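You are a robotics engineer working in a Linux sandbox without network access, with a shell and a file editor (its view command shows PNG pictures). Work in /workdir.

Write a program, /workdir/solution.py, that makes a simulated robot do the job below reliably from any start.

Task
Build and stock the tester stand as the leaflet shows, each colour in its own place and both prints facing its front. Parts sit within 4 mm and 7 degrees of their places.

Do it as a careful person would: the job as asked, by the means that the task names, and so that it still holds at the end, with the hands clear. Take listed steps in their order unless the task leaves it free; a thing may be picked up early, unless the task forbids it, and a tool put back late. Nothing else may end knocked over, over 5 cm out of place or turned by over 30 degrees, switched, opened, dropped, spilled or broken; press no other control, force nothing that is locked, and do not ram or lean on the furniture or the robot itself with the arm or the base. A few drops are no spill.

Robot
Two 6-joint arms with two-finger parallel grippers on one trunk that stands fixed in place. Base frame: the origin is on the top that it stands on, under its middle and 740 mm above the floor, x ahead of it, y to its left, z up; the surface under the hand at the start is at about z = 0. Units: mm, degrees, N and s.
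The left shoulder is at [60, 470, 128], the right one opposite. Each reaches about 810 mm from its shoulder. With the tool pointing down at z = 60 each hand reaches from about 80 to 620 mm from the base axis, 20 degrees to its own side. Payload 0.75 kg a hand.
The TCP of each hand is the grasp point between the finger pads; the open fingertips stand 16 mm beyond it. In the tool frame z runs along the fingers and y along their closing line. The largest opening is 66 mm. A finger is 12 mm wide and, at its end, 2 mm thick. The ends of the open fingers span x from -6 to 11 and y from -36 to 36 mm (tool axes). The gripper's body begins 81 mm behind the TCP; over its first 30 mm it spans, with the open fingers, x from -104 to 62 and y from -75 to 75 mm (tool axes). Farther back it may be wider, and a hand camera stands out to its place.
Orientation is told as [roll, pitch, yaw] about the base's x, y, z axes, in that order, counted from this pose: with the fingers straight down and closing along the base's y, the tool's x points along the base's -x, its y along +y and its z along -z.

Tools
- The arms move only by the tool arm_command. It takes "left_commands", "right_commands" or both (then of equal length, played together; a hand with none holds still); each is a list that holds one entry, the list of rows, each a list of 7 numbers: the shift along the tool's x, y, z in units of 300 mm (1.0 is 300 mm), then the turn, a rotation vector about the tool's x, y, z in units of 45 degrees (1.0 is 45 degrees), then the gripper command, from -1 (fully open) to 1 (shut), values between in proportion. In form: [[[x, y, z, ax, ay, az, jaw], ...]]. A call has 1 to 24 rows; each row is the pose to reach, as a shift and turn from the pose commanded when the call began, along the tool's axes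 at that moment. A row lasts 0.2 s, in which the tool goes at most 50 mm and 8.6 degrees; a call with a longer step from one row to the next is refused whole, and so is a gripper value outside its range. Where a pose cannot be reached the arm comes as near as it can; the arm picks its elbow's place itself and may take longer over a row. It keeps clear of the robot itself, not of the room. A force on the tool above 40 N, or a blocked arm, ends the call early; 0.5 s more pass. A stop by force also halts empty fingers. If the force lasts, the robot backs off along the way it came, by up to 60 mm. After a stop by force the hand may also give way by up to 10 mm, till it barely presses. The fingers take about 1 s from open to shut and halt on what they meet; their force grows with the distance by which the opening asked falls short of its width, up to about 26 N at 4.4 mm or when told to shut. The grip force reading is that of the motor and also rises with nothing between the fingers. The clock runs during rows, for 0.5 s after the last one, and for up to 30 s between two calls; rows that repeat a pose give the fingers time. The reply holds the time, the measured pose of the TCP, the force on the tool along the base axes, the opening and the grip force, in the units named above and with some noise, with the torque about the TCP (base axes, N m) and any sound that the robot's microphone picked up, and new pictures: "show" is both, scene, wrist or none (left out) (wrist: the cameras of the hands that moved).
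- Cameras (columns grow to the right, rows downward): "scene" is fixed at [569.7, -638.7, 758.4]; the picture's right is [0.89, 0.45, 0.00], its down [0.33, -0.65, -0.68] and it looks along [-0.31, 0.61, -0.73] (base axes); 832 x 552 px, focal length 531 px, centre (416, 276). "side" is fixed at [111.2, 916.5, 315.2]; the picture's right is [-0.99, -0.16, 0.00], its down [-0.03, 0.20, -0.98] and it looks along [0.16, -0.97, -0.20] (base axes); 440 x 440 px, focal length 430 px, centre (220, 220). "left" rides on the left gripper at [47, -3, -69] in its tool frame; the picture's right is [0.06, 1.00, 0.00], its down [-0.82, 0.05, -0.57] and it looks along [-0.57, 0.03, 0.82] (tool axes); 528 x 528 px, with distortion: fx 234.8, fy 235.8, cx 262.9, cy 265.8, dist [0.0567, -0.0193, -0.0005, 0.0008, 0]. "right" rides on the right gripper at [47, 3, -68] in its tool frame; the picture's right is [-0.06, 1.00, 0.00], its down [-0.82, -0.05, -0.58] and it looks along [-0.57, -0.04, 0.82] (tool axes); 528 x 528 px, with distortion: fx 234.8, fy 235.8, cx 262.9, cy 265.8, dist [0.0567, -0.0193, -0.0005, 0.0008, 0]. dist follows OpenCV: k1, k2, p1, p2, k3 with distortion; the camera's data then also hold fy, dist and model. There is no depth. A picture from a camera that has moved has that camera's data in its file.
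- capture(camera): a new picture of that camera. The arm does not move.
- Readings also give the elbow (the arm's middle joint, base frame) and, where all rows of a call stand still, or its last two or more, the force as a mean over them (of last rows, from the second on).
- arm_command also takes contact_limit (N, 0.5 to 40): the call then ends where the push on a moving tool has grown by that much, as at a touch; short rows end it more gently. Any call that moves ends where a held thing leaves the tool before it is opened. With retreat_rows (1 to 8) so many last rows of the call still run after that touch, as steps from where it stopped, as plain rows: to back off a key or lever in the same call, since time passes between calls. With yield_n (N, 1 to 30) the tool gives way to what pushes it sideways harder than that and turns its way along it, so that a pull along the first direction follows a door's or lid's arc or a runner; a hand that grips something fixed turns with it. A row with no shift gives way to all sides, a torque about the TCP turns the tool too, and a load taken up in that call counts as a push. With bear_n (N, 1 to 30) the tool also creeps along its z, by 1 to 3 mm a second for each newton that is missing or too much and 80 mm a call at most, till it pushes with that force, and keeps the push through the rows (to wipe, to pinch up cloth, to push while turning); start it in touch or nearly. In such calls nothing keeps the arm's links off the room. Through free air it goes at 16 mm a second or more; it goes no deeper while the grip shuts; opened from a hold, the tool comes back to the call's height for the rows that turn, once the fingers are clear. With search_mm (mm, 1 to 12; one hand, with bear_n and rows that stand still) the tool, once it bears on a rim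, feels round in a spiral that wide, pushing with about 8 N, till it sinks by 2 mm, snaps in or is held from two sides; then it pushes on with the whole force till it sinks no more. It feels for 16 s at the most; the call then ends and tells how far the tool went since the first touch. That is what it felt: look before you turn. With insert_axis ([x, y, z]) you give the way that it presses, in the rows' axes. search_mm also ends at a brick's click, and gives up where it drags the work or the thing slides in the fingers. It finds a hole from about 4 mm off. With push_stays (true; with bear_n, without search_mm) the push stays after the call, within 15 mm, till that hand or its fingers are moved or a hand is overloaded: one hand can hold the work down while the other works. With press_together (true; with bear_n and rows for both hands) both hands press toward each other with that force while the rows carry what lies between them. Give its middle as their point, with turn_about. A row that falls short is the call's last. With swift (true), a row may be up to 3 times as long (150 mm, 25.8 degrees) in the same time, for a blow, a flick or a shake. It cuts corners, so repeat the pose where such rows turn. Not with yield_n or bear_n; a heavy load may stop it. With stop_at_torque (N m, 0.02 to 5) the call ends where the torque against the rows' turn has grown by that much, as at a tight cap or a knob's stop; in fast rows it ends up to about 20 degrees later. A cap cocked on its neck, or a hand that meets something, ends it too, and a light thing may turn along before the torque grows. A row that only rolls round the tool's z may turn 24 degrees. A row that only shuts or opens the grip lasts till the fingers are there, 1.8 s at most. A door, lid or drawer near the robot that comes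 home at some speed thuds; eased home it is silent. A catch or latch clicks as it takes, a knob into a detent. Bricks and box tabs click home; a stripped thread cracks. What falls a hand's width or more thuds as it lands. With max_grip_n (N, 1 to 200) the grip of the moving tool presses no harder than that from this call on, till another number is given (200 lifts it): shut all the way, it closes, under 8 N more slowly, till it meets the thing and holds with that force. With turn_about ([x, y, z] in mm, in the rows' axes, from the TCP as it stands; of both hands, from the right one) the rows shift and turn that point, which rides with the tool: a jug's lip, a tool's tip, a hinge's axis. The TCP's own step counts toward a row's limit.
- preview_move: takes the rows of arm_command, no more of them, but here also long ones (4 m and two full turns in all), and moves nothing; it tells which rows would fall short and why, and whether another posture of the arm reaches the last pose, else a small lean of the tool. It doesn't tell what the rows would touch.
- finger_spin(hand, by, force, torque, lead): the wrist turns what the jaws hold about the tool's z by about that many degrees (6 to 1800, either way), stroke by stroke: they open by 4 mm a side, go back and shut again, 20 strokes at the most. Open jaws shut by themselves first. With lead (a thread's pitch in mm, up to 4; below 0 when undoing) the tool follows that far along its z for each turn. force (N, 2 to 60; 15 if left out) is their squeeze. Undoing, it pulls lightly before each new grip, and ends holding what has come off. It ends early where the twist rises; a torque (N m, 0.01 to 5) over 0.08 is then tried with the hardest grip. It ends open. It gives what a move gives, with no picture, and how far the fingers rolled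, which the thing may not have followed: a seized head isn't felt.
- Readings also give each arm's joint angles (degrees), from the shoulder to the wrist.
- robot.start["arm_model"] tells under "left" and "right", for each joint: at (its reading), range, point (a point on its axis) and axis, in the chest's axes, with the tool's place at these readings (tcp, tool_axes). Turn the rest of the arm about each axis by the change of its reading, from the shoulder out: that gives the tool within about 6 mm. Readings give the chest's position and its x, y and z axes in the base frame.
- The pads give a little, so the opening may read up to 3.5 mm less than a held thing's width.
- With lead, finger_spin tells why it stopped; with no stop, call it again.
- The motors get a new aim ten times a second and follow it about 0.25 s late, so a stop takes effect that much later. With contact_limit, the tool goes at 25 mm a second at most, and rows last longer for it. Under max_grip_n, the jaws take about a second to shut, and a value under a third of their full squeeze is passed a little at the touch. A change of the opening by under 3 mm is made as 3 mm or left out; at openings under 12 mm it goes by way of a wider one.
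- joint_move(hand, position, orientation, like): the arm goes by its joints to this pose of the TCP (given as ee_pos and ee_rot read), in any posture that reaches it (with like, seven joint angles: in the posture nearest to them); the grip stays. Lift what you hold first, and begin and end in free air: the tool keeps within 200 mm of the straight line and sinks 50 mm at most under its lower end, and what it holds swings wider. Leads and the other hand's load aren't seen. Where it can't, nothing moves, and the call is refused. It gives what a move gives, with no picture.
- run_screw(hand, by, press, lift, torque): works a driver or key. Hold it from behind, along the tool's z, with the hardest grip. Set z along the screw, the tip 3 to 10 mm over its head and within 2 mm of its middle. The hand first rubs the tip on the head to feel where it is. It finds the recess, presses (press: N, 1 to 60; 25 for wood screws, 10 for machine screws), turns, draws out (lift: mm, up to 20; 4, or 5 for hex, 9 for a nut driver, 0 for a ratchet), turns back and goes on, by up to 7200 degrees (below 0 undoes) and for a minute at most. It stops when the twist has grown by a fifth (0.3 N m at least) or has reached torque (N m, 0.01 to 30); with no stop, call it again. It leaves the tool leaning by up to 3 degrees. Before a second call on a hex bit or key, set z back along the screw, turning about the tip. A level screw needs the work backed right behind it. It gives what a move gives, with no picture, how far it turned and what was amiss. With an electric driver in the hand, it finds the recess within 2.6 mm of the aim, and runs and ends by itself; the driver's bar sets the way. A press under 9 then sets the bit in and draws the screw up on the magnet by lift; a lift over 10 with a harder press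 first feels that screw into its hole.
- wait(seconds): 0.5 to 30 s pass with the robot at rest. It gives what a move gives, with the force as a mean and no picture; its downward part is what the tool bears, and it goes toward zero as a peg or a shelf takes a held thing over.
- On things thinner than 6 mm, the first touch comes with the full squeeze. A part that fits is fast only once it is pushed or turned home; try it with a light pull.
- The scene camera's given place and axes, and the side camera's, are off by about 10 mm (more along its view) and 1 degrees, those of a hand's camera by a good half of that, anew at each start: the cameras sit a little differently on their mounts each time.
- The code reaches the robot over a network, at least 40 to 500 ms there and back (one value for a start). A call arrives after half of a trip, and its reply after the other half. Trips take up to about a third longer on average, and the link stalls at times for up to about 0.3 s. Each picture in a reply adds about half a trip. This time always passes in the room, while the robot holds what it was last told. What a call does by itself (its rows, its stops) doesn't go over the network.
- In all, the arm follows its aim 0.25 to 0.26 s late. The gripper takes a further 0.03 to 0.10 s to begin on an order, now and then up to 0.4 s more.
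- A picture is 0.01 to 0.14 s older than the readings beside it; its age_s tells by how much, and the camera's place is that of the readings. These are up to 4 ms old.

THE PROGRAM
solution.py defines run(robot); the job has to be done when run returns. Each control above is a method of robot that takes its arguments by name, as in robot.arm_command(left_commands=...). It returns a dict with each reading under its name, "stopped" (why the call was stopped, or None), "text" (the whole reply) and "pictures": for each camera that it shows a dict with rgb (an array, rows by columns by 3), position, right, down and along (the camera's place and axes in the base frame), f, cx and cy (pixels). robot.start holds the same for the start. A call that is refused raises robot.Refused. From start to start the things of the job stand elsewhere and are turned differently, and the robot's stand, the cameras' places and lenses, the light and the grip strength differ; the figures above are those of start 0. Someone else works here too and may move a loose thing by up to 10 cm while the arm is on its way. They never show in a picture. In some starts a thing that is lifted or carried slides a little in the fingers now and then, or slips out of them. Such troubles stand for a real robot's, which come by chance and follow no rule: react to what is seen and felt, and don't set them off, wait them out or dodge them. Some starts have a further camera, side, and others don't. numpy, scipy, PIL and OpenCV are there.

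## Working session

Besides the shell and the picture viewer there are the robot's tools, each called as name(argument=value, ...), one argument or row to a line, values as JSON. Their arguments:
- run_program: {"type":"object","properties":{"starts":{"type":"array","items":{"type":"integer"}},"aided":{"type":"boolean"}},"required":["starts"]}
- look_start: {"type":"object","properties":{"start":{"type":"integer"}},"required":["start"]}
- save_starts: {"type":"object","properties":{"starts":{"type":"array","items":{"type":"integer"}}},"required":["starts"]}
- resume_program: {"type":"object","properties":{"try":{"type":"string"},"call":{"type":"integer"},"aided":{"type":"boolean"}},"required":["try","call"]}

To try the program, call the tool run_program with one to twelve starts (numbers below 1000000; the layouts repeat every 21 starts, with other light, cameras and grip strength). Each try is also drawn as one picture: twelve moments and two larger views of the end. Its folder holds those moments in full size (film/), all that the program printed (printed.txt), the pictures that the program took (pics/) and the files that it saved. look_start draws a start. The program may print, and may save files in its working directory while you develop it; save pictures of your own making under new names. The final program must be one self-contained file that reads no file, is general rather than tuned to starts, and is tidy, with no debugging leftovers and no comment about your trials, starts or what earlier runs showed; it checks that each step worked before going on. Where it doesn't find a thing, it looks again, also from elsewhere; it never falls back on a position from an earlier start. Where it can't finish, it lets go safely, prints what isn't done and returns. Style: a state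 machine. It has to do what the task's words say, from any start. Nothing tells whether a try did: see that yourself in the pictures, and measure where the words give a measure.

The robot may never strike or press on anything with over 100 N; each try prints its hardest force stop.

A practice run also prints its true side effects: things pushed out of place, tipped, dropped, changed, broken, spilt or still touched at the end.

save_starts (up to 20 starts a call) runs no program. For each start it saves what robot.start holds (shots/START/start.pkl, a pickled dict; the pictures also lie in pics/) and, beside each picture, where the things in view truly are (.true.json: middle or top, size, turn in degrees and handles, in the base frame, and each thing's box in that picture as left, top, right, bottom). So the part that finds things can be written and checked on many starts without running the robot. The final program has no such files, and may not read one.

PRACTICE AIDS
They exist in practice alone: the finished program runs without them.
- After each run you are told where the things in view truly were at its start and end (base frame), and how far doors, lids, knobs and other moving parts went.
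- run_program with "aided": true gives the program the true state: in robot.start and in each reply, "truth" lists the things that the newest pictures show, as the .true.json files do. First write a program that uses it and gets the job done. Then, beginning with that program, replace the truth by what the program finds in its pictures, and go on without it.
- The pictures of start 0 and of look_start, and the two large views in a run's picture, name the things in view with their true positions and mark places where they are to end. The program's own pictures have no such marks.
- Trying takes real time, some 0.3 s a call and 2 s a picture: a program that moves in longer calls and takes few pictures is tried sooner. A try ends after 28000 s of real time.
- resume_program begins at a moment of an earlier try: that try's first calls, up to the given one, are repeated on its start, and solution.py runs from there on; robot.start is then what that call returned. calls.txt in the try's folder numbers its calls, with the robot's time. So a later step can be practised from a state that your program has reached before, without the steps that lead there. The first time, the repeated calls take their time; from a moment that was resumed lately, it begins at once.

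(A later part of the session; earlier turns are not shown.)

```bash
cd /workdir && cat dev/src/10_geometry.py dev/src/20_chain.py dev/src/30_arm.py
```

```text
import enum
import functools
import itertools

import cv2
import numpy as np
from scipy.optimize import least_squares, linear_sum_assignment
from scipy.spatial.transform import Rotation

DEG = np.pi / 180
UP = np.array([0.0, 0.0, 1.0])
TOOL_DOWN = np.diag([-1.0, 1.0, -1.0])


class Setback(Exception):
    """A step did not work out; the state machine decides how to go on."""


# ---------------------------------------------------------------- geometry

def pose(rotation=None, position=(0, 0, 0)):
    result = np.eye(4)
    if rotation is not None:
        result[:3, :3] = rotation
    result[:3, 3] = position
    return result


def shift(x=0.0, y=0.0, z=0.0):
    return pose(None, (x, y, z))


def turn(x=0.0, y=0.0, z=0.0):
    """The pose of a rotation vector in degrees."""
    return twist(np.array([0, 0, 0, x * DEG, y * DEG, z * DEG]))


def twist(vector):
    return pose(cv2.Rodrigues(np.array(vector[3:], float))[0], vector[:3])


def untwist(poses):
    return np.concatenate([poses[..., :3, 3], Rotation.from_matrix(poses[..., :3, :3]).as_rotvec()], -1)


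def planar(x, y, yaw=0.0, z=0.0):
    return shift(x, y, z) @ turn(z=yaw)


def yaw_of(place):
    return np.arctan2(place[1, 0] - place[0, 1], place[0, 0] + place[1, 1]) / DEG


def levelled(place, z=0.0):
    return planar(place[0, 3], place[1, 3], yaw_of(place), z)


def inv(poses):
    return np.linalg.inv(poses)


def apply(place, points):
    return np.asarray(points, float) @ place[:3, :3].T + place[:3, 3]


def norm(vectors):
    return np.linalg.norm(vectors, axis=-1)


def cross_matrix(v):
    return np.array([[0, -v[2], v[1]], [v[2], 0, -v[0]], [-v[1], v[0], 0]])


def adjoint(place):
    """Carries a small twist from the frame of `place` to its parent frame."""
    result = np.kron(np.eye(2), place[:3, :3])
    result[:3, 3:] = cross_matrix(place[:3, 3]) @ place[:3, :3]
    return result


def spread(mm, degrees):
    """A diagonal pose covariance."""
    return np.diag(np.r_[np.broadcast_to(mm, 3), np.broadcast_to(degrees, 3) * DEG] ** 2)


def moved(covariance, place):
    return adjoint(place) @ covariance @ adjoint(place).T


def axis_turns(axis, angles):
    i, j = (axis + 1) % 3, (axis + 2) % 3
    result = np.zeros(np.shape(angles) + (3, 3))
    result[..., axis, axis] = 1
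    result[..., i, i] = result[..., j, j] = np.cos(angles)
    result[..., j, i] = np.sin(angles)
    result[..., i, j] = -np.sin(angles)
    return result


def ground_grid(x_range, y_range, z, cell):
    x, y = np.meshgrid(np.arange(*x_range, cell), np.arange(*y_range, cell))
    return np.stack([x, y, np.full(x.shape, float(z))], -1)


class Solid:
    """A box, or an upright cylinder, given by its centre pose and half sizes."""

    def __init__(self, place, half, is_round=False):
        self.place, self.half, self.is_round = place, np.array(half, float), is_round

    def at(self, place):
        return Solid(place @ self.place, self.half, self.is_round)

    def local(self, points):
        return (points - self.place[:3, 3]) @ self.place[:3, :3]

    def distance(self, points):
        local = self.local(points)
        if self.is_round:
            excess = np.stack([norm(local[..., :2]) - self.half[0], abs(local[..., 2]) - self.half[2]], -1)
        else:
            excess = abs(local) - self.half
        return norm(np.maximum(excess, 0)) + np.minimum(excess.max(-1), 0)

    def hides(self, eye, points, grow=0.0):
        """Which of the points the solid hides from the eye."""
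        start = self.local(eye)
        way = self.local(points) - start
        way = np.where(abs(way) < 1e-9, 1e-9, way)
        a, b = (-self.half - grow - start) / way, (self.half + grow - start) / way
        enter, leave = np.minimum(a, b).max(-1), np.maximum(a, b).min(-1)
        result = (enter < leave) & (enter < 1) & (leave > 0)
        if self.is_round:
            nearest = np.clip(-way[:, :2] @ start[:2] / norm(way[:, :2]) ** 2, np.maximum(enter, 0), np.minimum(leave, 1))
            result &= norm(start[:2] + nearest[:, None] * way[:, :2]) < self.half[0] + grow
        return result

    def surface(self, step):
        """Points all over the solid's surface."""
        axes = [np.linspace(-h, h, int(np.ceil(2 * h / step)) + 1) for h in self.half]
        points = np.stack(np.meshgrid(*axes), -1).reshape(-1, 3)
        points = points[np.isclose(abs(points), self.half).any(1)]
        if self.is_round:
            points[:, :2] *= np.minimum(1, self.half[0] / (norm(points[:, :2]) + 1e-9))[:, None]
        return apply(self.place, points)


def in_sight(eye, points, occluders):
    """Which of the points none of the solids hides from the eye."""
    result = np.ones(len(points), bool)
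    sights = (points - eye) / norm(points - eye)[:, None]
    for solid in occluders:
        way = solid.place[:3, 3] - eye
        slack = way @ way - (norm(solid.half) + 4) ** 2
        behind = result & (sights @ way > np.sqrt(slack)) if slack > 0 else result.copy()
        if behind.any():
            result[behind] = ~solid.hides(eye, points[behind], 2.0)
    return result


def block(width, depth, bottom, top, x=0.0, y=0.0, is_round=False):
    return Solid(shift(x, y, (bottom + top) / 2), (width / 2, depth / 2, (top - bottom) / 2), is_round)


# ---------------------------------------------------------------- kinematics

class Chain:
    """An arm with a waist, two pitching joints and a spherical wrist. Angles are in radians."""

    JOINTS = [0, 1, 3, 4, 5, 6]
    WRIST_TO_TOOL = np.array([[0.0, 0, 1], [0, 1, 0], [-1, 0, 0]])

    def __init__(self, model, chest):
        points = np.array(model["point"])[self.JOINTS] + chest
        side = np.sign(model["axis"][0][2])
        self.signs = np.array([side, 1, 1, side, 1, side])
        self.limits = np.sort(np.array(model["range"])[self.JOINTS] * self.signs[:, None] * DEG)
        at = self.angles(model["at"])
        self.shoulder = points[1]
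        self.upper = (axis_turns(2, at[0]) @ axis_turns(1, at[1])).T @ (points[2] - points[1]) * [1, 0, 1]
        self.forearm = norm(points[4] - points[2])
        self.hand = norm(np.array(model["tcp"]) + chest - points[4])
        self.reach = norm(self.upper) + self.forearm

    def angles(self, reading):
        return np.array(reading)[self.JOINTS] * self.signs * DEG

    def frames(self, q):
        """The joints' axes, a point on each, and the tool's pose."""
        q = np.asarray(q)
        waist = axis_turns(2, q[..., 0])
        forearm = waist @ axis_turns(1, q[..., 1] + q[..., 2] - np.pi / 2)
        rolled = forearm @ axis_turns(0, q[..., 3])
        hand = rolled @ axis_turns(1, q[..., 4])
        elbow = self.shoulder + waist @ axis_turns(1, q[..., 1]) @ self.upper
        wrist = elbow + forearm[..., 0] * self.forearm
        tool = np.tile(np.eye(4), q.shape[:-1] + (1, 1))
        tool[..., :3, :3] = hand @ axis_turns(0, q[..., 5]) @ self.WRIST_TO_TOOL
        tool[..., :3, 3] = wrist + hand[..., 0] * self.hand
        axes = np.stack([waist[..., 2], waist[..., 1], waist[..., 1], forearm[..., 0], rolled[..., 1], hand[..., 0]], -2)
        shoulder = np.broadcast_to(self.shoulder, elbow.shape)
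        return axes, np.stack([shoulder, shoulder, elbow, wrist, wrist, wrist], -2), tool

    def forward(self, q):
        return self.frames(q)[2]

    def jacobian(self, q, point):
        """How a point that rides with the tool moves, and how the tool turns, with each joint."""
        axes, origins, _ = self.frames(q)
        return np.vstack([np.cross(axes, point - origins).T, axes.T])

    def load(self, q):
        """The torque of the arm's own weight at each joint, in relative units."""
        axes, origins, tool = self.frames(q)
        elbow, wrist = origins[..., 2, :], origins[..., 4, :]
        masses = ((0.3, (self.shoulder + elbow) / 2, 2), (0.3, (elbow + wrist) / 2, 3),
                  (0.4, (wrist + tool[..., :3, 3]) / 2, 5))
        return sum(mass * (np.arange(6) < joints) * (axes * np.cross(centre[..., None, :] - origins, -UP)).sum(-1)
                   for mass, centre, joints in masses) / 300

    def inverse(self, tool):
        """The elbow-up joint angles for tool poses; the arm is stretched toward a pose out of reach."""
        way = tool[..., :3, 3] - tool[..., :3, 2] * self.hand - self.shoulder
        upper, lean = norm(self.upper), np.arctan2(self.upper[0], self.upper[2])
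        distance = np.clip(norm(way), 20, self.reach - 1e-6)
        waist = np.arctan2(way[..., 1], way[..., 0])
        inner = np.arccos(np.clip((upper ** 2 + distance ** 2 - self.forearm ** 2) / (2 * upper * distance), -1, 1))
        shoulder = np.arctan2(norm(way[..., :2]), way[..., 2]) - inner - lean
        elbow = np.arccos((distance ** 2 - upper ** 2 - self.forearm ** 2) / (2 * upper * self.forearm)) + lean
        forearm = axis_turns(2, waist) @ axis_turns(1, shoulder + elbow - np.pi / 2)
        rest = np.swapaxes(forearm, -1, -2) @ tool[..., :3, :3] @ self.WRIST_TO_TOOL.T
        return np.stack([waist, shoulder, elbow, np.arctan2(rest[..., 1, 0], -rest[..., 2, 0]),
                         np.arccos(np.clip(rest[..., 0, 0], -1, 1)), np.arctan2(rest[..., 0, 1], rest[..., 0, 2])], -1)

    def workable(self, q):
        """Whether the angles keep clear of the joints' ends and of the singular postures."""
        margin = np.array([6, 2.5, 6, 6, 6, 6]) * DEG
        low = np.maximum(self.limits[:, 0] + margin, np.array([-150, -90, 23, -110, 14, -180]) * DEG)
        high = np.minimum(self.limits[:, 1] - margin, np.array([150, 90, 165, 110, 180, 180]) * DEG)
        return ((q > low) & (q < high)).all(-1)


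# ---------------------------------------------------------------- one arm

class Arm:
    """Moves one soft arm. Poses are true ones: the calibration stands between them and the readings."""

    OPEN = 66.0
    # By how much an aim has to lead each joint: against its load, and against its friction, which grows with the load.
    SAG = np.array([0, -1.0, -0.8, 0, 0, 0]) * DEG
    FRICTION = np.array([0.10, 0.16, 0.33, 0.20, 0.17, 0.12]) * DEG
    LOAD_FRICTION = np.array([0, 0.5, 0, 0, 0, 0]) * DEG
    # The calibration: joint offsets, joint sag under load, the camera's mount and the arm's stand.
    CALIBRATION_SPREAD = np.r_[np.array([1.5, 2, 2, 3, 3, 3]) * DEG, np.full(4, DEG),
                               0.4, 0.3, 0.6, np.full(3, 0.4 * DEG), 2.0, 2.0, 2.0, np.full(2, 0.3 * DEG)]

    def __init__(self, robot, name):
        self.robot, self.name = robot, name
        start = robot.start
        self.chain = Chain(start["arm_model"][name], np.round(start["chest position"]))
        self.calibration = np.zeros(len(self.CALIBRATION_SPREAD))
        self.rough_mount = inv(self._read_pose(start)) @ camera_pose(start["pictures"][name])
        self.read(start)
        self.aim = self.q.copy()
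        self.bias = np.zeros(6)
        self.opening = self.OPEN
        self.held = self.grip = self.width = None

    def _read_pose(self, reply):
        rotation = Rotation.from_euler("xyz", reply[self.name + "_ee_rot"], degrees=True).as_matrix()
        return pose(rotation @ TOOL_DOWN, reply[self.name + "_ee_pos"])

    def read(self, reply):
        """Takes over a reply's readings; the joint angles are refined with the finer tool pose."""
        q = self.chain.angles(reply[self.name + "_joint angles"])
        tool, told = self.chain.forward(q), self._read_pose(reply)
        error = np.r_[told[:3, 3] - tool[:3, 3], untwist(told @ inv(tool))[3:]]
        weights = 1 / np.array([0.15] * 3 + [0.04 * DEG] * 3)
        system = np.vstack([self.chain.jacobian(q, tool[:3, 3]) * weights[:, None], np.eye(6) / (0.04 * DEG)])
        self.q = q + np.linalg.lstsq(system, np.r_[error * weights, np.zeros(6)], rcond=None)[0]
        self.reply = reply
        self.gap = reply[self.name + "_finger_gap"]
        self.force = np.array(reply[self.name + "_contact_force"])

    def joint_errors(self, q, calibration=None):
        calibration = self.calibration if calibration is None else calibration
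        return calibration[:6] + np.r_[0, calibration[6:10], 0] * self.chain.load(q)

    def mount(self, calibration=None):
        calibration = self.calibration if calibration is None else calibration
        return twist(calibration[10:16]) @ self.rough_mount

    def stand(self, calibration=None):
        calibration = self.calibration if calibration is None else calibration
        return shift(*self.chain.shoulder) @ twist(np.r_[calibration[16:], 0]) @ shift(*-self.chain.shoulder)

    def tool(self, q=None, calibration=None):
        q = self.q if q is None else q
        return self.stand(calibration) @ self.chain.forward(q + self.joint_errors(q, calibration))

    def joints(self, tool):
        """The readings at which the tool truly has these poses."""
        true = self.chain.inverse(inv(self.stand()) @ tool)
        return true - self.joint_errors(true - self.joint_errors(true))

    def reaches(self, tool):
        true = self.chain.inverse(inv(self.stand()) @ tool)
        return self.chain.workable(true) & self.chain.workable(true - self.joint_errors(true))

    def friction(self, q):
        return self.FRICTION + self.LOAD_FRICTION * abs(self.chain.load(q))

    def aim_for(self, q, heading=0.0):
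        """The aims under which the joints come to rest at these readings when they arrive with this heading."""
        return q + self.bias + self.SAG * self.chain.load(q) + heading * self.friction(q)

    def holds(self):
        return self.held is not None and self.gap > 0.8 * self.width - 2

    def held_place(self):
        return self.tool() @ inv(self.grip)

    def play(self, aims, **options):
        """Sends one row for each set of joint aims."""
        jaw = float(np.clip(1 - 2 * self.opening / self.OPEN, -1, 1))
        for first in range(0, len(aims), 24):
            part = np.array(aims[first:first + 24])
            steps = untwist(inv(self.chain.forward(self.aim)) @ self.chain.forward(part))
            rows = [(step / np.repeat([300, 45 * DEG], 3)).tolist() + [jaw] for step in steps]
            self.read(self.robot.arm_command(**{self.name + "_commands": [rows]}, **options))
            self.aim = part[-1]
            if self.reply["stopped"]:
                self.aim = self.q.copy()
                raise Setback("the %s arm was stopped: %s" % (self.name, self.reply["stopped"]))
        if self.held is not None and not self.holds():
            raise Setback("the %s has left the fingers" % self.held.name)

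    def take_control(self):
        """Tells the arm its present pose outright, so that the aims of later rows are known exactly."""
        tool = self.chain.forward(self.q)
        orientation = Rotation.from_matrix(tool[:3, :3] @ TOOL_DOWN).as_euler("xyz", degrees=True)
        self.aim = self.q.copy()
        self.read(self.robot.joint_move(hand=self.name, position=tool[:3, 3].tolist(), orientation=orientation.tolist()))

    def _rows_between(self, start, end, speed):
        """Joint aims from start to end, no farther apart than a row allows."""
        poses = self.chain.forward(np.linspace(start, end, 9))
        steps = untwist(inv(poses[:-1]) @ poses[1:])
        count = 8 * max(norm(steps[:, :3]).max() / speed, norm(steps[:, 3:]).max() / (7.5 * DEG))
        return list(np.linspace(start, end, int(count) + 2)[1:])

    def _ease_to(self, aim, rows=4):
        self.play(list(np.linspace(self.aim, aim, max(rows, len(self._rows_between(self.aim, aim, 10))) + 1)[1:]) + [aim] * 2)

    def _learn_bias(self, heading):
        self.bias += 0.3 * abs(heading) * np.clip(self.aim - self.aim_for(self.q, heading), -0.3 * DEG, 0.3 * DEG)

    def follow(self, path, speed=35.0, rest=3, is_free=True):
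        """Runs through joint waypoints, leading each joint by its friction."""
        aims, last, heading = [self.aim], self.q, np.zeros(6)
        for waypoint in path:
            is_moving = abs(waypoint - last) > 0.05 * DEG
            heading = np.where(is_moving, np.sign(waypoint - last), heading)
            aims += self._rows_between(aims[-1], self.aim_for(waypoint, heading), speed)
            last = waypoint
        before = self.q
        self.play(aims[1:] + aims[-1:] * rest)
        if is_free:
            self._learn_bias(heading * ((self.q - before) * heading > 0.4 * DEG))

    def glide(self, goal, step=7.0, **options):
        """Takes the tool along the straight line to this pose."""
        start = self.tool()
        way = untwist(inv(start) @ goal)
        shares = np.linspace(0, 1, int(max(norm(way[:3]) / step, norm(way[3:]) / (3 * DEG))) + 2)[1:]
        self.follow(self.joints(np.array([start @ twist(share * way) for share in shares])), **options)

    def error(self, goal, point):
        """How far a point of the tool frame, and the tool's turn, are from the goal."""
        tool = self.tool()
        return np.r_[apply(goal, point) - apply(tool, point), untwist(goal @ inv(tool))[3:]]

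    def settle(self, goal, point, across, height, angle, rounds):
        """Nudges the joints till the point and the tool's turn are within the tolerances of the goal."""
        for done in range(rounds):
            tolerance = np.array([across, across, height] + [angle * DEG] * 3) * (1 + 0.6 * done / rounds)
            error = self.error(goal, point) / tolerance
            if max(norm(error[:2]), abs(error[2]), norm(error[3:])) < 1:
                return
            system = self.chain.jacobian(self.q + self.joint_errors(self.q), apply(self.tool(), point))
            friction, lead = self.friction(self.q), self.aim - self.aim_for(self.q)
            step = sparse_step(system / tolerance[:, None], error, friction)
            pushing = np.sign(step) * np.maximum(friction, lead * np.sign(step))
            resting = np.clip(lead, -0.6 * friction, 0.6 * friction)
            before = self.q
            self._ease_to(self.aim_for(self.q) + np.where(step == 0, resting, step + pushing))
            self._learn_bias(np.sign(step) * ((self.q - before) * np.sign(step) > 0.12 * DEG))

    def relax(self):
        """Stops pushing against whatever the hand touches."""
        self._ease_to(self.aim_for(self.q), 2)

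    def raised_by_shoulder(self, q, point, height):
        """The joint readings after the shoulder alone has raised a point of the tool frame."""
        return q + np.eye(6)[1] * height / self.chain.jacobian(q, apply(self.chain.forward(q), point))[2, 1]

    def lower_by_shoulder(self, point, depth):
        """Lowers a point of the tool frame while friction holds all other joints still, which keeps it on a sure arc."""
        resting = np.clip((self.aim - self.aim_for(self.q)) / self.friction(self.q), -0.3, 0.3)
        resting[1] = 1
        self._ease_to(self.aim_for(self.raised_by_shoulder(self.q, point, -depth), resting), 5)

    def set_opening(self, opening, rows=5):
        self.opening = opening
        self.play([self.aim] * rows)

    def look(self):
        """Lets the arm come to rest and takes a picture with its camera."""
        self.play([self.aim] * 3, show="wrist")
        return View(self.reply["pictures"][self.name], self)


def sparse_step(system, error, effort):
    """The joint step that best removes the error while it moves as few sticky joints as it can."""
    best, least = None, np.inf
    for chosen in itertools.product((False, True), repeat=6):
        chosen = np.array(chosen)
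        if chosen.any():
            step = np.zeros(6)
            step[chosen] = np.linalg.lstsq(system[:, chosen], error, rcond=None)[0]
            scatter = (system[:, chosen] * (0.2 * effort[chosen] + 0.02 * DEG)) ** 2
            cost = ((system @ step - error) ** 2).sum() + 0.3 * scatter.sum()
            if cost < least:
                best, least = step, cost
    return best
```

```bash
cd /workdir && cat dev/src/40_view.py dev/src/45_room.py
```

```text
# ---------------------------------------------------------------- pictures

# One finger in the tool frame, its y counted from the pad: the corners of its blade and of its root.
FINGER_PIECES = (np.array([(8.9, -0.4, 14), (8.9, 2.3, 14), (-1.4, 0, 15.1), (-25, 6.2, -49), (-24, 7, -57),
                           (-18.7, 7.7, -60), (19.5, 5.9, -39.5), (20, 27.5, -43)]),
                 np.array([(26, 5.2, -45), (26, 45, -45), (28, 5.2, -55), (21, 6, -61), (21, 45, -61),
                           (-18.7, 7.7, -60), (-18.7, 7.7, -81), (-18.7, 45, -81)]))


TINT_AXES = np.array([[1 / 3, 1, 0], [1 / 3, -1, -1], [1 / 3, 0, 1]])


def camera_pose(picture):
    left, _, right = np.linalg.svd(np.array([picture["right"], picture["down"], picture["along"]]).T)
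    return pose(left @ right, picture["position"])


class View:
    """A hand camera's picture with the readings that belong to it."""

    def __init__(self, picture, arm):
        self.arm, self.q, self.gap = arm, arm.q, arm.gap
        self.image = cv2.GaussianBlur(picture["rgb"].astype(np.float32), (0, 0), 0.8)
        self.focal = np.array([picture["f"], picture.get("fy", picture["f"])])
        self.centre = np.array([picture["cx"], picture["cy"]])
        self.distortion = picture.get("dist", np.zeros(5))
        self.mask_fingers()

    @property
    def camera(self):
        return self.arm.tool(self.q) @ self.arm.mount()

    def mask_fingers(self, margin=3):
        mask = np.zeros(self.image.shape[:2], np.uint8)
        for side, corners in itertools.product((-1, 1), FINGER_PIECES):
            points = np.linspace(corners[:, None], corners[None], 7).reshape(-1, 3)
            points = apply(inv(self.arm.mount()), (points + [0, self.gap / 2, 0]) * [1, side, 1])
            cv2.fillConvexPoly(mask, cv2.convexHull(self.project(points, 6).round().astype(np.int32)), 1)
        self.usable = 1 - cv2.dilate(mask, np.ones((2 * margin + 1,) * 2, np.uint8))

    def project(self, points, widest=2.6):
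        """Pixels of points in the camera's frame."""
        flat = points[..., :2] / np.maximum(points[..., 2:], 1e-3)
        flat = flat * np.minimum(1, widest / (norm(flat)[..., None] + 1e-9))
        x, y = flat[..., 0], flat[..., 1]
        k1, k2, p1, p2, k3 = self.distortion
        r = np.minimum(x * x + y * y, 2.8)
        gain = 1 + r * (k1 + r * (k2 + r * k3))
        bent = np.stack([x * gain + 2 * p1 * x * y + p2 * (r + 2 * x * x),
                         y * gain + p1 * (r + 2 * y * y) + 2 * p2 * x * y], -1)
        return bent * self.focal + self.centre

    def sample(self, pixels):
        """The colours at these pixels, and whether they are in the picture and clear of the fingers."""
        flat = pixels.reshape(-1, 2).astype(np.float32)
        grid = np.concatenate([flat, np.zeros((-len(flat) % 256, 2), np.float32)]).reshape(-1, 256, 2)
        colours = cv2.remap(self.image, grid, None, cv2.INTER_LINEAR, borderMode=cv2.BORDER_REPLICATE)
        valid = cv2.remap(self.usable, grid, None, cv2.INTER_NEAREST)
        return (colours.reshape(-1, 3)[:len(flat)].reshape(pixels.shape[:-1] + (3,)),
                valid.reshape(-1)[:len(flat)].reshape(pixels.shape[:-1]) > 0)

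    def colours_at(self, points, camera=None):
        """The colours at points of the base frame."""
        return self.sample(self.project(apply(inv(self.camera if camera is None else camera), points)))

    def table(self):
        """The colour of the wooden top in this picture."""
        colours, valid = self.colours_at(ground_grid((0, 560), (-520, 420), 0, 8))
        red, green, blue = np.moveaxis(colours + 1, -1, 0)
        wooden = valid & (red > 1.05 * green) & (green > 1.15 * blue) & (red < 1.6 * green) & (green > 40)
        return np.median(colours[wooden], 0) if wooden.sum() > 20 else np.array([160.0, 128.0, 90.0])

    def tints_at(self, points, occluders=()):
        """Lightness, redness and blueness against the table at these points, and which of them are in sight."""
        camera = self.camera
        colours, valid = self.colours_at(points, camera)
        valid[valid] = in_sight(camera[:3, 3], points[valid], occluders)
        return np.log((colours + 4) / (self.table + 4)) @ TINT_AXES, valid


# ---------------------------------------------------------------- edge models
# An edge sample is a row: point, tangent, the way into the surface, colour contrast, weight.

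WHITE, RED, BLUISH = (0.0, 0.2, 0.8), (0.7, -0.7, 0.0), (-0.8, 0.0, 0.8)
DARK, BRIGHT, ANY = (-0.4, -0.4, -0.2), (0.2, 0.4, 0.4), (0.0, 0.0, 0.0)


def line_edge(start, end, inward, contrast, weight=1.0, step=4.0, margin=2.0):
    start, end = np.array(start, float), np.array(end, float)
    length = norm(end - start)
    tangent = (end - start) / length
    margin = min(margin, length / 3)
    along = np.linspace(margin, length - margin, max(3, int(length / step)))[:, None]
    return np.hstack([start + along * tangent, np.tile(np.r_[tangent, inward, contrast, weight], (len(along), 1))])


def rim_edges(x, y, width, depth, z, contrast, weight=1.0, is_hole=True, step=4.0):
    """The rim of a level rectangle."""
    corners = [(-1, -1), (1, -1), (1, 1), (-1, 1)]
    points = [(x + a * width / 2, y + b * depth / 2, z) for a, b in corners]
    outward = np.array([(0, -1, 0), (1, 0, 0), (0, 1, 0), (-1, 0, 0)]) * (1 if is_hole else -1)
    return np.vstack([line_edge(points[i], points[(i + 1) % 4], outward[i], contrast, weight, step) for i in range(4)])


def circle_edges(x, y, radius, z, contrast, weight=1.0, is_hole=True, count=32):
    angles = np.arange(count) * 2 * np.pi / count
    radial = np.stack([np.cos(angles), np.sin(angles), 0 * angles], 1)
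    return np.hstack([[x, y, z] + radius * radial, np.cross(UP, radial), radial * (1 if is_hole else -1),
                      np.tile(np.r_[contrast, weight], (count, 1))])


def box_edges(solid, eye, contrast, bevel=0.0, creases=0.0, step=4.0, is_glossy=False):
    """The outline of a box as the eye sees it, and with a weight of their own the edges inside it.

    A glossy face mirrors the room when it is seen aslant, so its outline counts less then.
    """
    local, half, edges = solid.local(eye), solid.half - bevel, []
    for axis in range(3):
        first, second = (axis + 1) % 3, (axis + 2) % 3
        for a, b in itertools.product((-1, 1), repeat=2):
            normals = np.eye(3)[[first, second]] * [[a], [b]]
            middle, along = normals.sum(0) * half, np.eye(3)[axis]
            facing = normals @ (local - middle) / norm(local - middle)
            if facing.max() <= 0 or (facing.min() > 0 and not creases):
                continue
            if facing.min() > 0:
                outward = normals.sum(0) / np.sqrt(2)
                style = (-normals[facing.argmin()], ANY, creases)
            else:
                outward = np.cross(along, local - middle)
                outward *= np.sign(outward @ normals.sum(0)) / norm(outward)
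                style = (-outward, contrast, np.clip(2.5 * facing.max(), 0.3, 1) if is_glossy else 1.0)
            middle = middle + bevel * outward
            edges.append(line_edge(middle - along * half[axis], middle + along * half[axis], *style, step=step))
    return placed_edges(np.vstack(edges), solid.place)


def placed_edges(edges, place):
    result = edges.copy()
    result[:, :3] = apply(place, edges[:, :3])
    for column in (3, 6):
        result[:, column:column + 3] = edges[:, column:column + 3] @ place[:3, :3].T
    return result


def wall_slant(edges, eye):
    """For rim edges: how far the wall under them is turned toward the eye, as a tangent."""
    sight = eye - edges[:, :3]
    return -(sight * edges[:, 6:9]).sum(1) / sight[:, 2]


class Match:
    """A model's pose that fits a picture, how sure it is, the share of its edges that were found and how clearly."""

    def __init__(self, place, covariance, support=0.0, count=0, clarity=0.0):
        self.place, self.covariance, self.support, self.count, self.clarity = place, covariance, support, count, clarity


def project_edges(view, relative, edges):
    """Where the edge samples lie in the picture, their normals there, and the pixels to a mm along them."""
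    pixels = view.project(apply(relative, edges[:, :3]))
    along = view.project(apply(relative, edges[:, :3] + edges[:, 3:6] * 0.5)) - pixels
    inward = view.project(apply(relative, edges[:, :3] + edges[:, 6:9] * 0.5)) - pixels
    normals = along[:, ::-1] * [-1, 1] / (norm(along)[:, None] + 1e-9)
    return pixels, normals * np.where((normals * inward).sum(1) < 0, -1, 1)[:, None], 2 * norm(along)


def edge_strength(steps, contrast):
    """How much colour steps look like the expected contrast; without one, any step counts."""
    return np.where(contrast.any(-1), (steps * contrast).sum(-1), norm(steps) * 0.6)


def search_edges(view, pixels, normals, contrast, reach):
    """The offset and the strength of the best edge along each normal, and whether it was in view."""
    stride = 0.5 if reach < 8 else 1.0
    offsets = np.arange(-reach - 1.5, reach + 1.51, stride)
    colours, valid = view.sample(pixels[:, None] + offsets[:, None] * normals[:, None])
    strength = edge_strength(colours[:, 2:] - colours[:, :-2], contrast[:, None]) / (2 * stride)
    strength = np.where(valid[:, 2:] & valid[:, :-2], strength, 0)
    offsets = offsets[2:-2]
    before, middle, after = strength[:, :-2], strength[:, 1:-1], strength[:, 2:]
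    peaks = (middle >= before) & (middle > after) & (middle > 0) & valid[:, :-4] & valid[:, 4:]
    best = np.argmax(peaks * np.sqrt(abs(middle)) * np.exp(-0.5 * (offsets / reach) ** 2), 1)
    a, b, c, is_peak = (values[np.arange(len(best)), best] for values in (before, middle, after, peaks))
    fine = np.clip((a - c) / (2 * (a - 2 * b + c) - 1e-9), -1, 1)
    centre = len(offsets) // 2 + 2
    return offsets[best] + fine * stride, b * is_peak, valid[:, centre - 3:centre + 4].all(1)


def visible_edges(model, camera, place, occluders):
    edges = model(apply(inv(place), camera[:3, 3]))
    points = apply(place, edges[:, :3])
    return edges[(apply(inv(camera), points)[:, 2] > 15) & in_sight(camera[:3, 3], points, occluders)]


class EdgeFinds:
    """The edges that one view shows near where a model's edges are expected."""

    def __init__(self, view, camera, edges, place, reach):
        self.view, self.to_camera, self.points = view, inv(camera), edges[:, :3]
        pixels, self.normals, scale = project_edges(view, self.to_camera @ place, edges)
        offsets, self.strength, self.in_view = search_edges(view, pixels, self.normals, edges[:, 9:12], reach)
        self.targets = pixels + offsets[:, None] * self.normals
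        self.worth = edges[:, 12] * self.in_view * np.clip(scale, 0.3, 3)

    def system(self, place):
        """How the model's edges move along their normals with its pose and, last, by how much they miss the finds."""
        relative = self.to_camera @ place
        points = apply(relative, self.points)
        pixels = self.view.project(points)
        pulls = np.stack([((self.view.project(points + 0.01 * axis) - pixels) * self.normals).sum(1) / 0.01
                          for axis in relative[:3, :3].T], 1)
        return np.column_stack([pulls, np.cross(self.points, pulls), ((self.targets - pixels) * self.normals).sum(1)])


def match_in_views(sights, model, guess, covariance, reaches, occluders=(), start=None):
    """Fits the model's pose to the edges in the views, each given with its camera's pose.

    The covariance, in the model's frame, holds the pose to the guess.
    """
    place, prior = guess if start is None else start, inv(covariance)
    for reach in reaches:
        visible = [(view, camera, visible_edges(model, camera, place, occluders)) for view, camera in sights]
        finds = [EdgeFinds(*sight, place, reach) for sight in visible if len(sight[2]) >= 6]
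        if not finds:
            return Match(place, covariance)
        worth, strength = np.concatenate([(found.worth, found.strength) for found in finds], 1)
        trust = worth * np.clip((strength - 1.2) / 3, 0, 1) / 0.8 ** 2
        for _ in range(4):
            rows = np.vstack([found.system(place) for found in finds])
            system, misses = rows[:, :6], rows[:, 6]
            weights = trust / (1 + (misses / max(0.5, reach / 5)) ** 2) / max(1, reach / 4)
            information = prior + system.T @ (system * weights[:, None])
            pull = system.T @ (weights * misses) - prior @ untwist(inv(guess) @ place)
            place = place @ twist(np.linalg.solve(information, pull))
    shares = worth / max(worth.sum(), 1e-9)
    return Match(place, inv(information), shares @ ((strength > 2) & (abs(misses) < 1.2)),
                 sum(found.in_view.sum() for found in finds), shares @ (strength / (strength + 3) * np.exp(-0.5 * misses ** 2)))


def match_edges(view, camera, model, guess, covariance, reaches, occluders=(), start=None):
    return match_in_views([(view, camera)], model, guess, covariance, reaches, occluders, start)


def finger_edges(gap):
    lines = (((8.8, -0.45, 14), (-1.4, 0, 15.1), (0, 0, -1), 1.5), ((-1.4, 0, 15.1), (-22.4, 5.8, -42), (1, 0, 0), 2),
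             ((8.9, 2.3, 13.9), (16.5, 19.6, -25), (-1, -1, 0), 2))
    return np.vstack([line_edge(*(np.array([start, end, inward]) + np.outer([1, 1, 0], [0, gap / 2, 0])) * [1, side, 1],
                                DARK, step=step) for side in (-1, 1) for start, end, inward, step in lines])


def find_mount(view):
    """Where the camera truly sits on the hand, from the outline of the fingers; None if they do not show well."""
    view.usable[:] = 1
    edges, tool = finger_edges(view.gap), inv(view.arm.rough_mount)
    normals = project_edges(view, tool, edges)[1]
    shifts = np.stack(np.meshgrid(np.arange(-16, 17, 1.5), np.arange(-16, 17, 1.5), np.arange(-28, 29, 2)), -1).reshape(-1, 3)
    pixels = view.project(apply(tool, edges[::3, :3]) + shifts[:, None])
    outside, inside = (np.log(view.sample(pixels + way * normals[::3])[0].sum(-1) + 30) for way in (-4, 4))
    start = shift(*shifts[np.clip(outside - inside, -0.3, 0.6).mean(1).argmax()]) @ tool
    match = match_edges(view, np.eye(4), lambda eye: edges, tool, moved(spread((6, 6, 12), 0.6), inv(tool)),
                        (10, 7, 5, 3, 2, 2), start=start)
    return inv(match.place) if match.support > 0.75 else None


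# ---------------------------------------------------------------- keeping clear

FINGER_SECTIONS = np.array([(-81, -25, 24, 4, 34), (-50, -27, 28, 5, 33), (-42, -23, 26, 5.8, 30),
                            (-25, -16, 16.5, 4, 19.6), (15, -1.5, 9, 0, 2.3)])
HAND_BODY = (block(50, 150, -100, -80), block(40, 22, -92, -66, 44), block(54, 44, -135, -83, -78),
             block(70, 40, -135, -100, -20), block(76, 76, -215, -135))
PINCH = np.array([3.7, 0.0, 12.0])


def with_room(points, room):
    return np.column_stack([points, np.broadcast_to(room, len(points))])


@functools.cache
def hand_skin(opening):
    """Points on the hand in the tool frame, each with the room that it needs around it."""
    rings = []
    for z in (15, 11, 7, 2, -4, -11, -18, -26, -34, -43, -53, -66):
        x0, x1, y0, y1 = (np.interp(z, FINGER_SECTIONS[:, 0], column) for column in FINGER_SECTIONS.T[1:])
        ring = np.array([(x, y + opening / 2, z) for x in np.linspace(x0, x1, 4) for y in (y0, y1)])
        rings += [with_room(ring * [1, side, 1], 0.8 + 0.07 * (15 - z)) for side in (-1, 1)]
    return np.vstack(rings + [with_room(solid.surface(22), 8) for solid in HAND_BODY])


def link(start, end, radius):
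    along = (end - start) / norm(end - start)
    across = np.cross(UP, along) / norm(np.cross(UP, along))
    return Solid(pose(np.column_stack([along, across, np.cross(along, across)]), (start + end) / 2),
                 (norm(end - start) / 2 + radius, radius, radius))


def arm_solids(arm):
    _, (_, shoulder, elbow, wrist, _, _), tool = arm.chain.frames(arm.q + arm.joint_errors(arm.q))
    hand = [block(60, 150, -81, -35), block(30, 100, -35, 16), *HAND_BODY]
    return [link(shoulder, elbow + UP, 50), link(elbow, wrist, 45)] + [solid.at(tool) for solid in hand]


def clearance(poses, skin, solids, enough=25.0):
    """For each pose, by how much the skin's points clear the table and the solids."""
    points = np.einsum("nij,pj->npi", poses[:, :3, :3], skin[:, :3]) + poses[:, None, :3, 3]
    return points_clearance(points, skin[:, 3], solids, enough)


def points_clearance(points, room, solids, enough=25.0):
    result = np.minimum((points[..., 2] - room).min(1), enough)
    low, high = (points - room[:, None]).min(1) - enough, (points + room[:, None]).max(1) + enough
    for solid in solids:
        centre, extent = solid.place[:3, 3], abs(solid.place[:3, :3]) @ solid.half
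        near = ((centre + extent > low) & (centre - extent < high)).all(1) & (result > -enough)
        if near.any():
            result[near] = np.minimum(result[near], (solid.distance(points[near]) - room).min(1))
    return result


def arm_clearance(arm, q, skin, solids):
    """For each set of joint readings, by how much the whole arm clears the table and the solids."""
    _, origins, tools = arm.chain.frames(q + arm.joint_errors(q))
    forearm = np.swapaxes(np.linspace(origins[:, 2], origins[:, 4], 7), 0, 1)
    return np.minimum(clearance(arm.stand() @ tools, skin, solids), points_clearance(forearm, np.full(7, 50.0), solids))


def plan_path(arm, goal, skin, solids, wanted):
    """Joint waypoints to the goal that keep clear: straight on, or by way of raised and drawn-in postures."""
    levers = np.array([700, 700, 500, 250, 250, 130])
    ends = np.array([arm.q, goal])
    room = np.minimum(arm_clearance(arm, ends, skin, solids) - 1.5, wanted)

    def is_clear(start, end):
        samples = np.linspace(start, end, int(abs(end - start) @ levers / 20) + 3)
        needed = np.minimum((room + 0.06 * (abs(samples[:, None] - ends) @ levers)).min(1), wanted)
        return all((arm_clearance(arm, samples[part], skin, solids) >= needed[part]).all()
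                   for part in (slice(2, None, 5), slice(None)) if len(samples[part]))

    def detours(end):
        tool = arm.tool(end)
        inward = (arm.chain.shoulder - tool[:3, 3]) * [1, 1, 0]
        inward /= norm(inward)
        steps = np.array(list(itertools.product((0, 30, 70, 130, 200), (0, 30, 90, 170), (0, -50, 50))))[1:]
        tools = np.array([shift(*step @ [UP, inward, np.cross(UP, inward)]) @ tool for step in steps])
        q = arm.joints(tools)
        usable = arm.reaches(tools) & (abs(q - end).max(1) < 80 * DEG)
        return [(0, end)] + [(abs(step) @ [1, 1, 2], via) for step, via in zip(steps[usable], q[usable]) if is_clear(end, via)]

    if is_clear(*ends):
        return [goal]
    pairs = sorted(itertools.product(detours(arm.q), detours(goal)), key=lambda pair: pair[0][0] + pair[1][0])
    for (_, first), (_, second) in pairs[1:60] + pairs[60::len(pairs) // 150 + 1]:
        if is_clear(first, second):
            return [first, second, goal]
    return None


def attitudes(yaws, tilts, leans=(0,)):
    """Tool orientations: turned about the vertical, tilted about the closing line, leant across it."""
    return np.array([turn(z=yaw) @ pose(TOOL_DOWN) @ turn(y=tilt) @ turn(x=lean)
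                     for yaw in yaws for tilt in tilts for lean in leans])


def viewpoints(arm, target, distances, orientations):
    """Tool poses from which the camera has the target in the middle of what the fingers leave free."""
    sight = np.array([-0.12, 0, 0.99])
    return np.concatenate([shift(*target) @ orientations @ shift(*-(arm.mount()[:3, 3] + distance * sight))
                           for distance in distances])


def informative(arm, tools, count):
    """The joint readings, among these tool poses, that tell most about the arm's errors."""
    q = arm.joints(tools)
    systems = []
    for angles, tool, load in zip(q, tools, arm.chain.load(q)):
        jacobian = arm.chain.jacobian(angles, apply(tool, (0, 0, 120))) / np.repeat([0.4, 0.2 * DEG], 3)[:, None]
        systems.append(np.hstack([jacobian, (jacobian * load)[:, 1:5], np.eye(6)[:, [0, 1, 5]] * [2.5, 2.5, 300]]))
    gains = np.swapaxes(systems, 1, 2) @ systems
    known = np.diag(1 / np.r_[Arm.CALIBRATION_SPREAD[:10], 50, 50, 1] ** 2)
    chosen = []
    for _ in range(count):
        chosen.append(np.linalg.slogdet(known + gains)[1].argmax())
        known = known + gains[chosen[-1]]
        gains[abs(q - q[chosen[-1]]).max(1) < 22 * DEG] = 0
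    return q[chosen]
```

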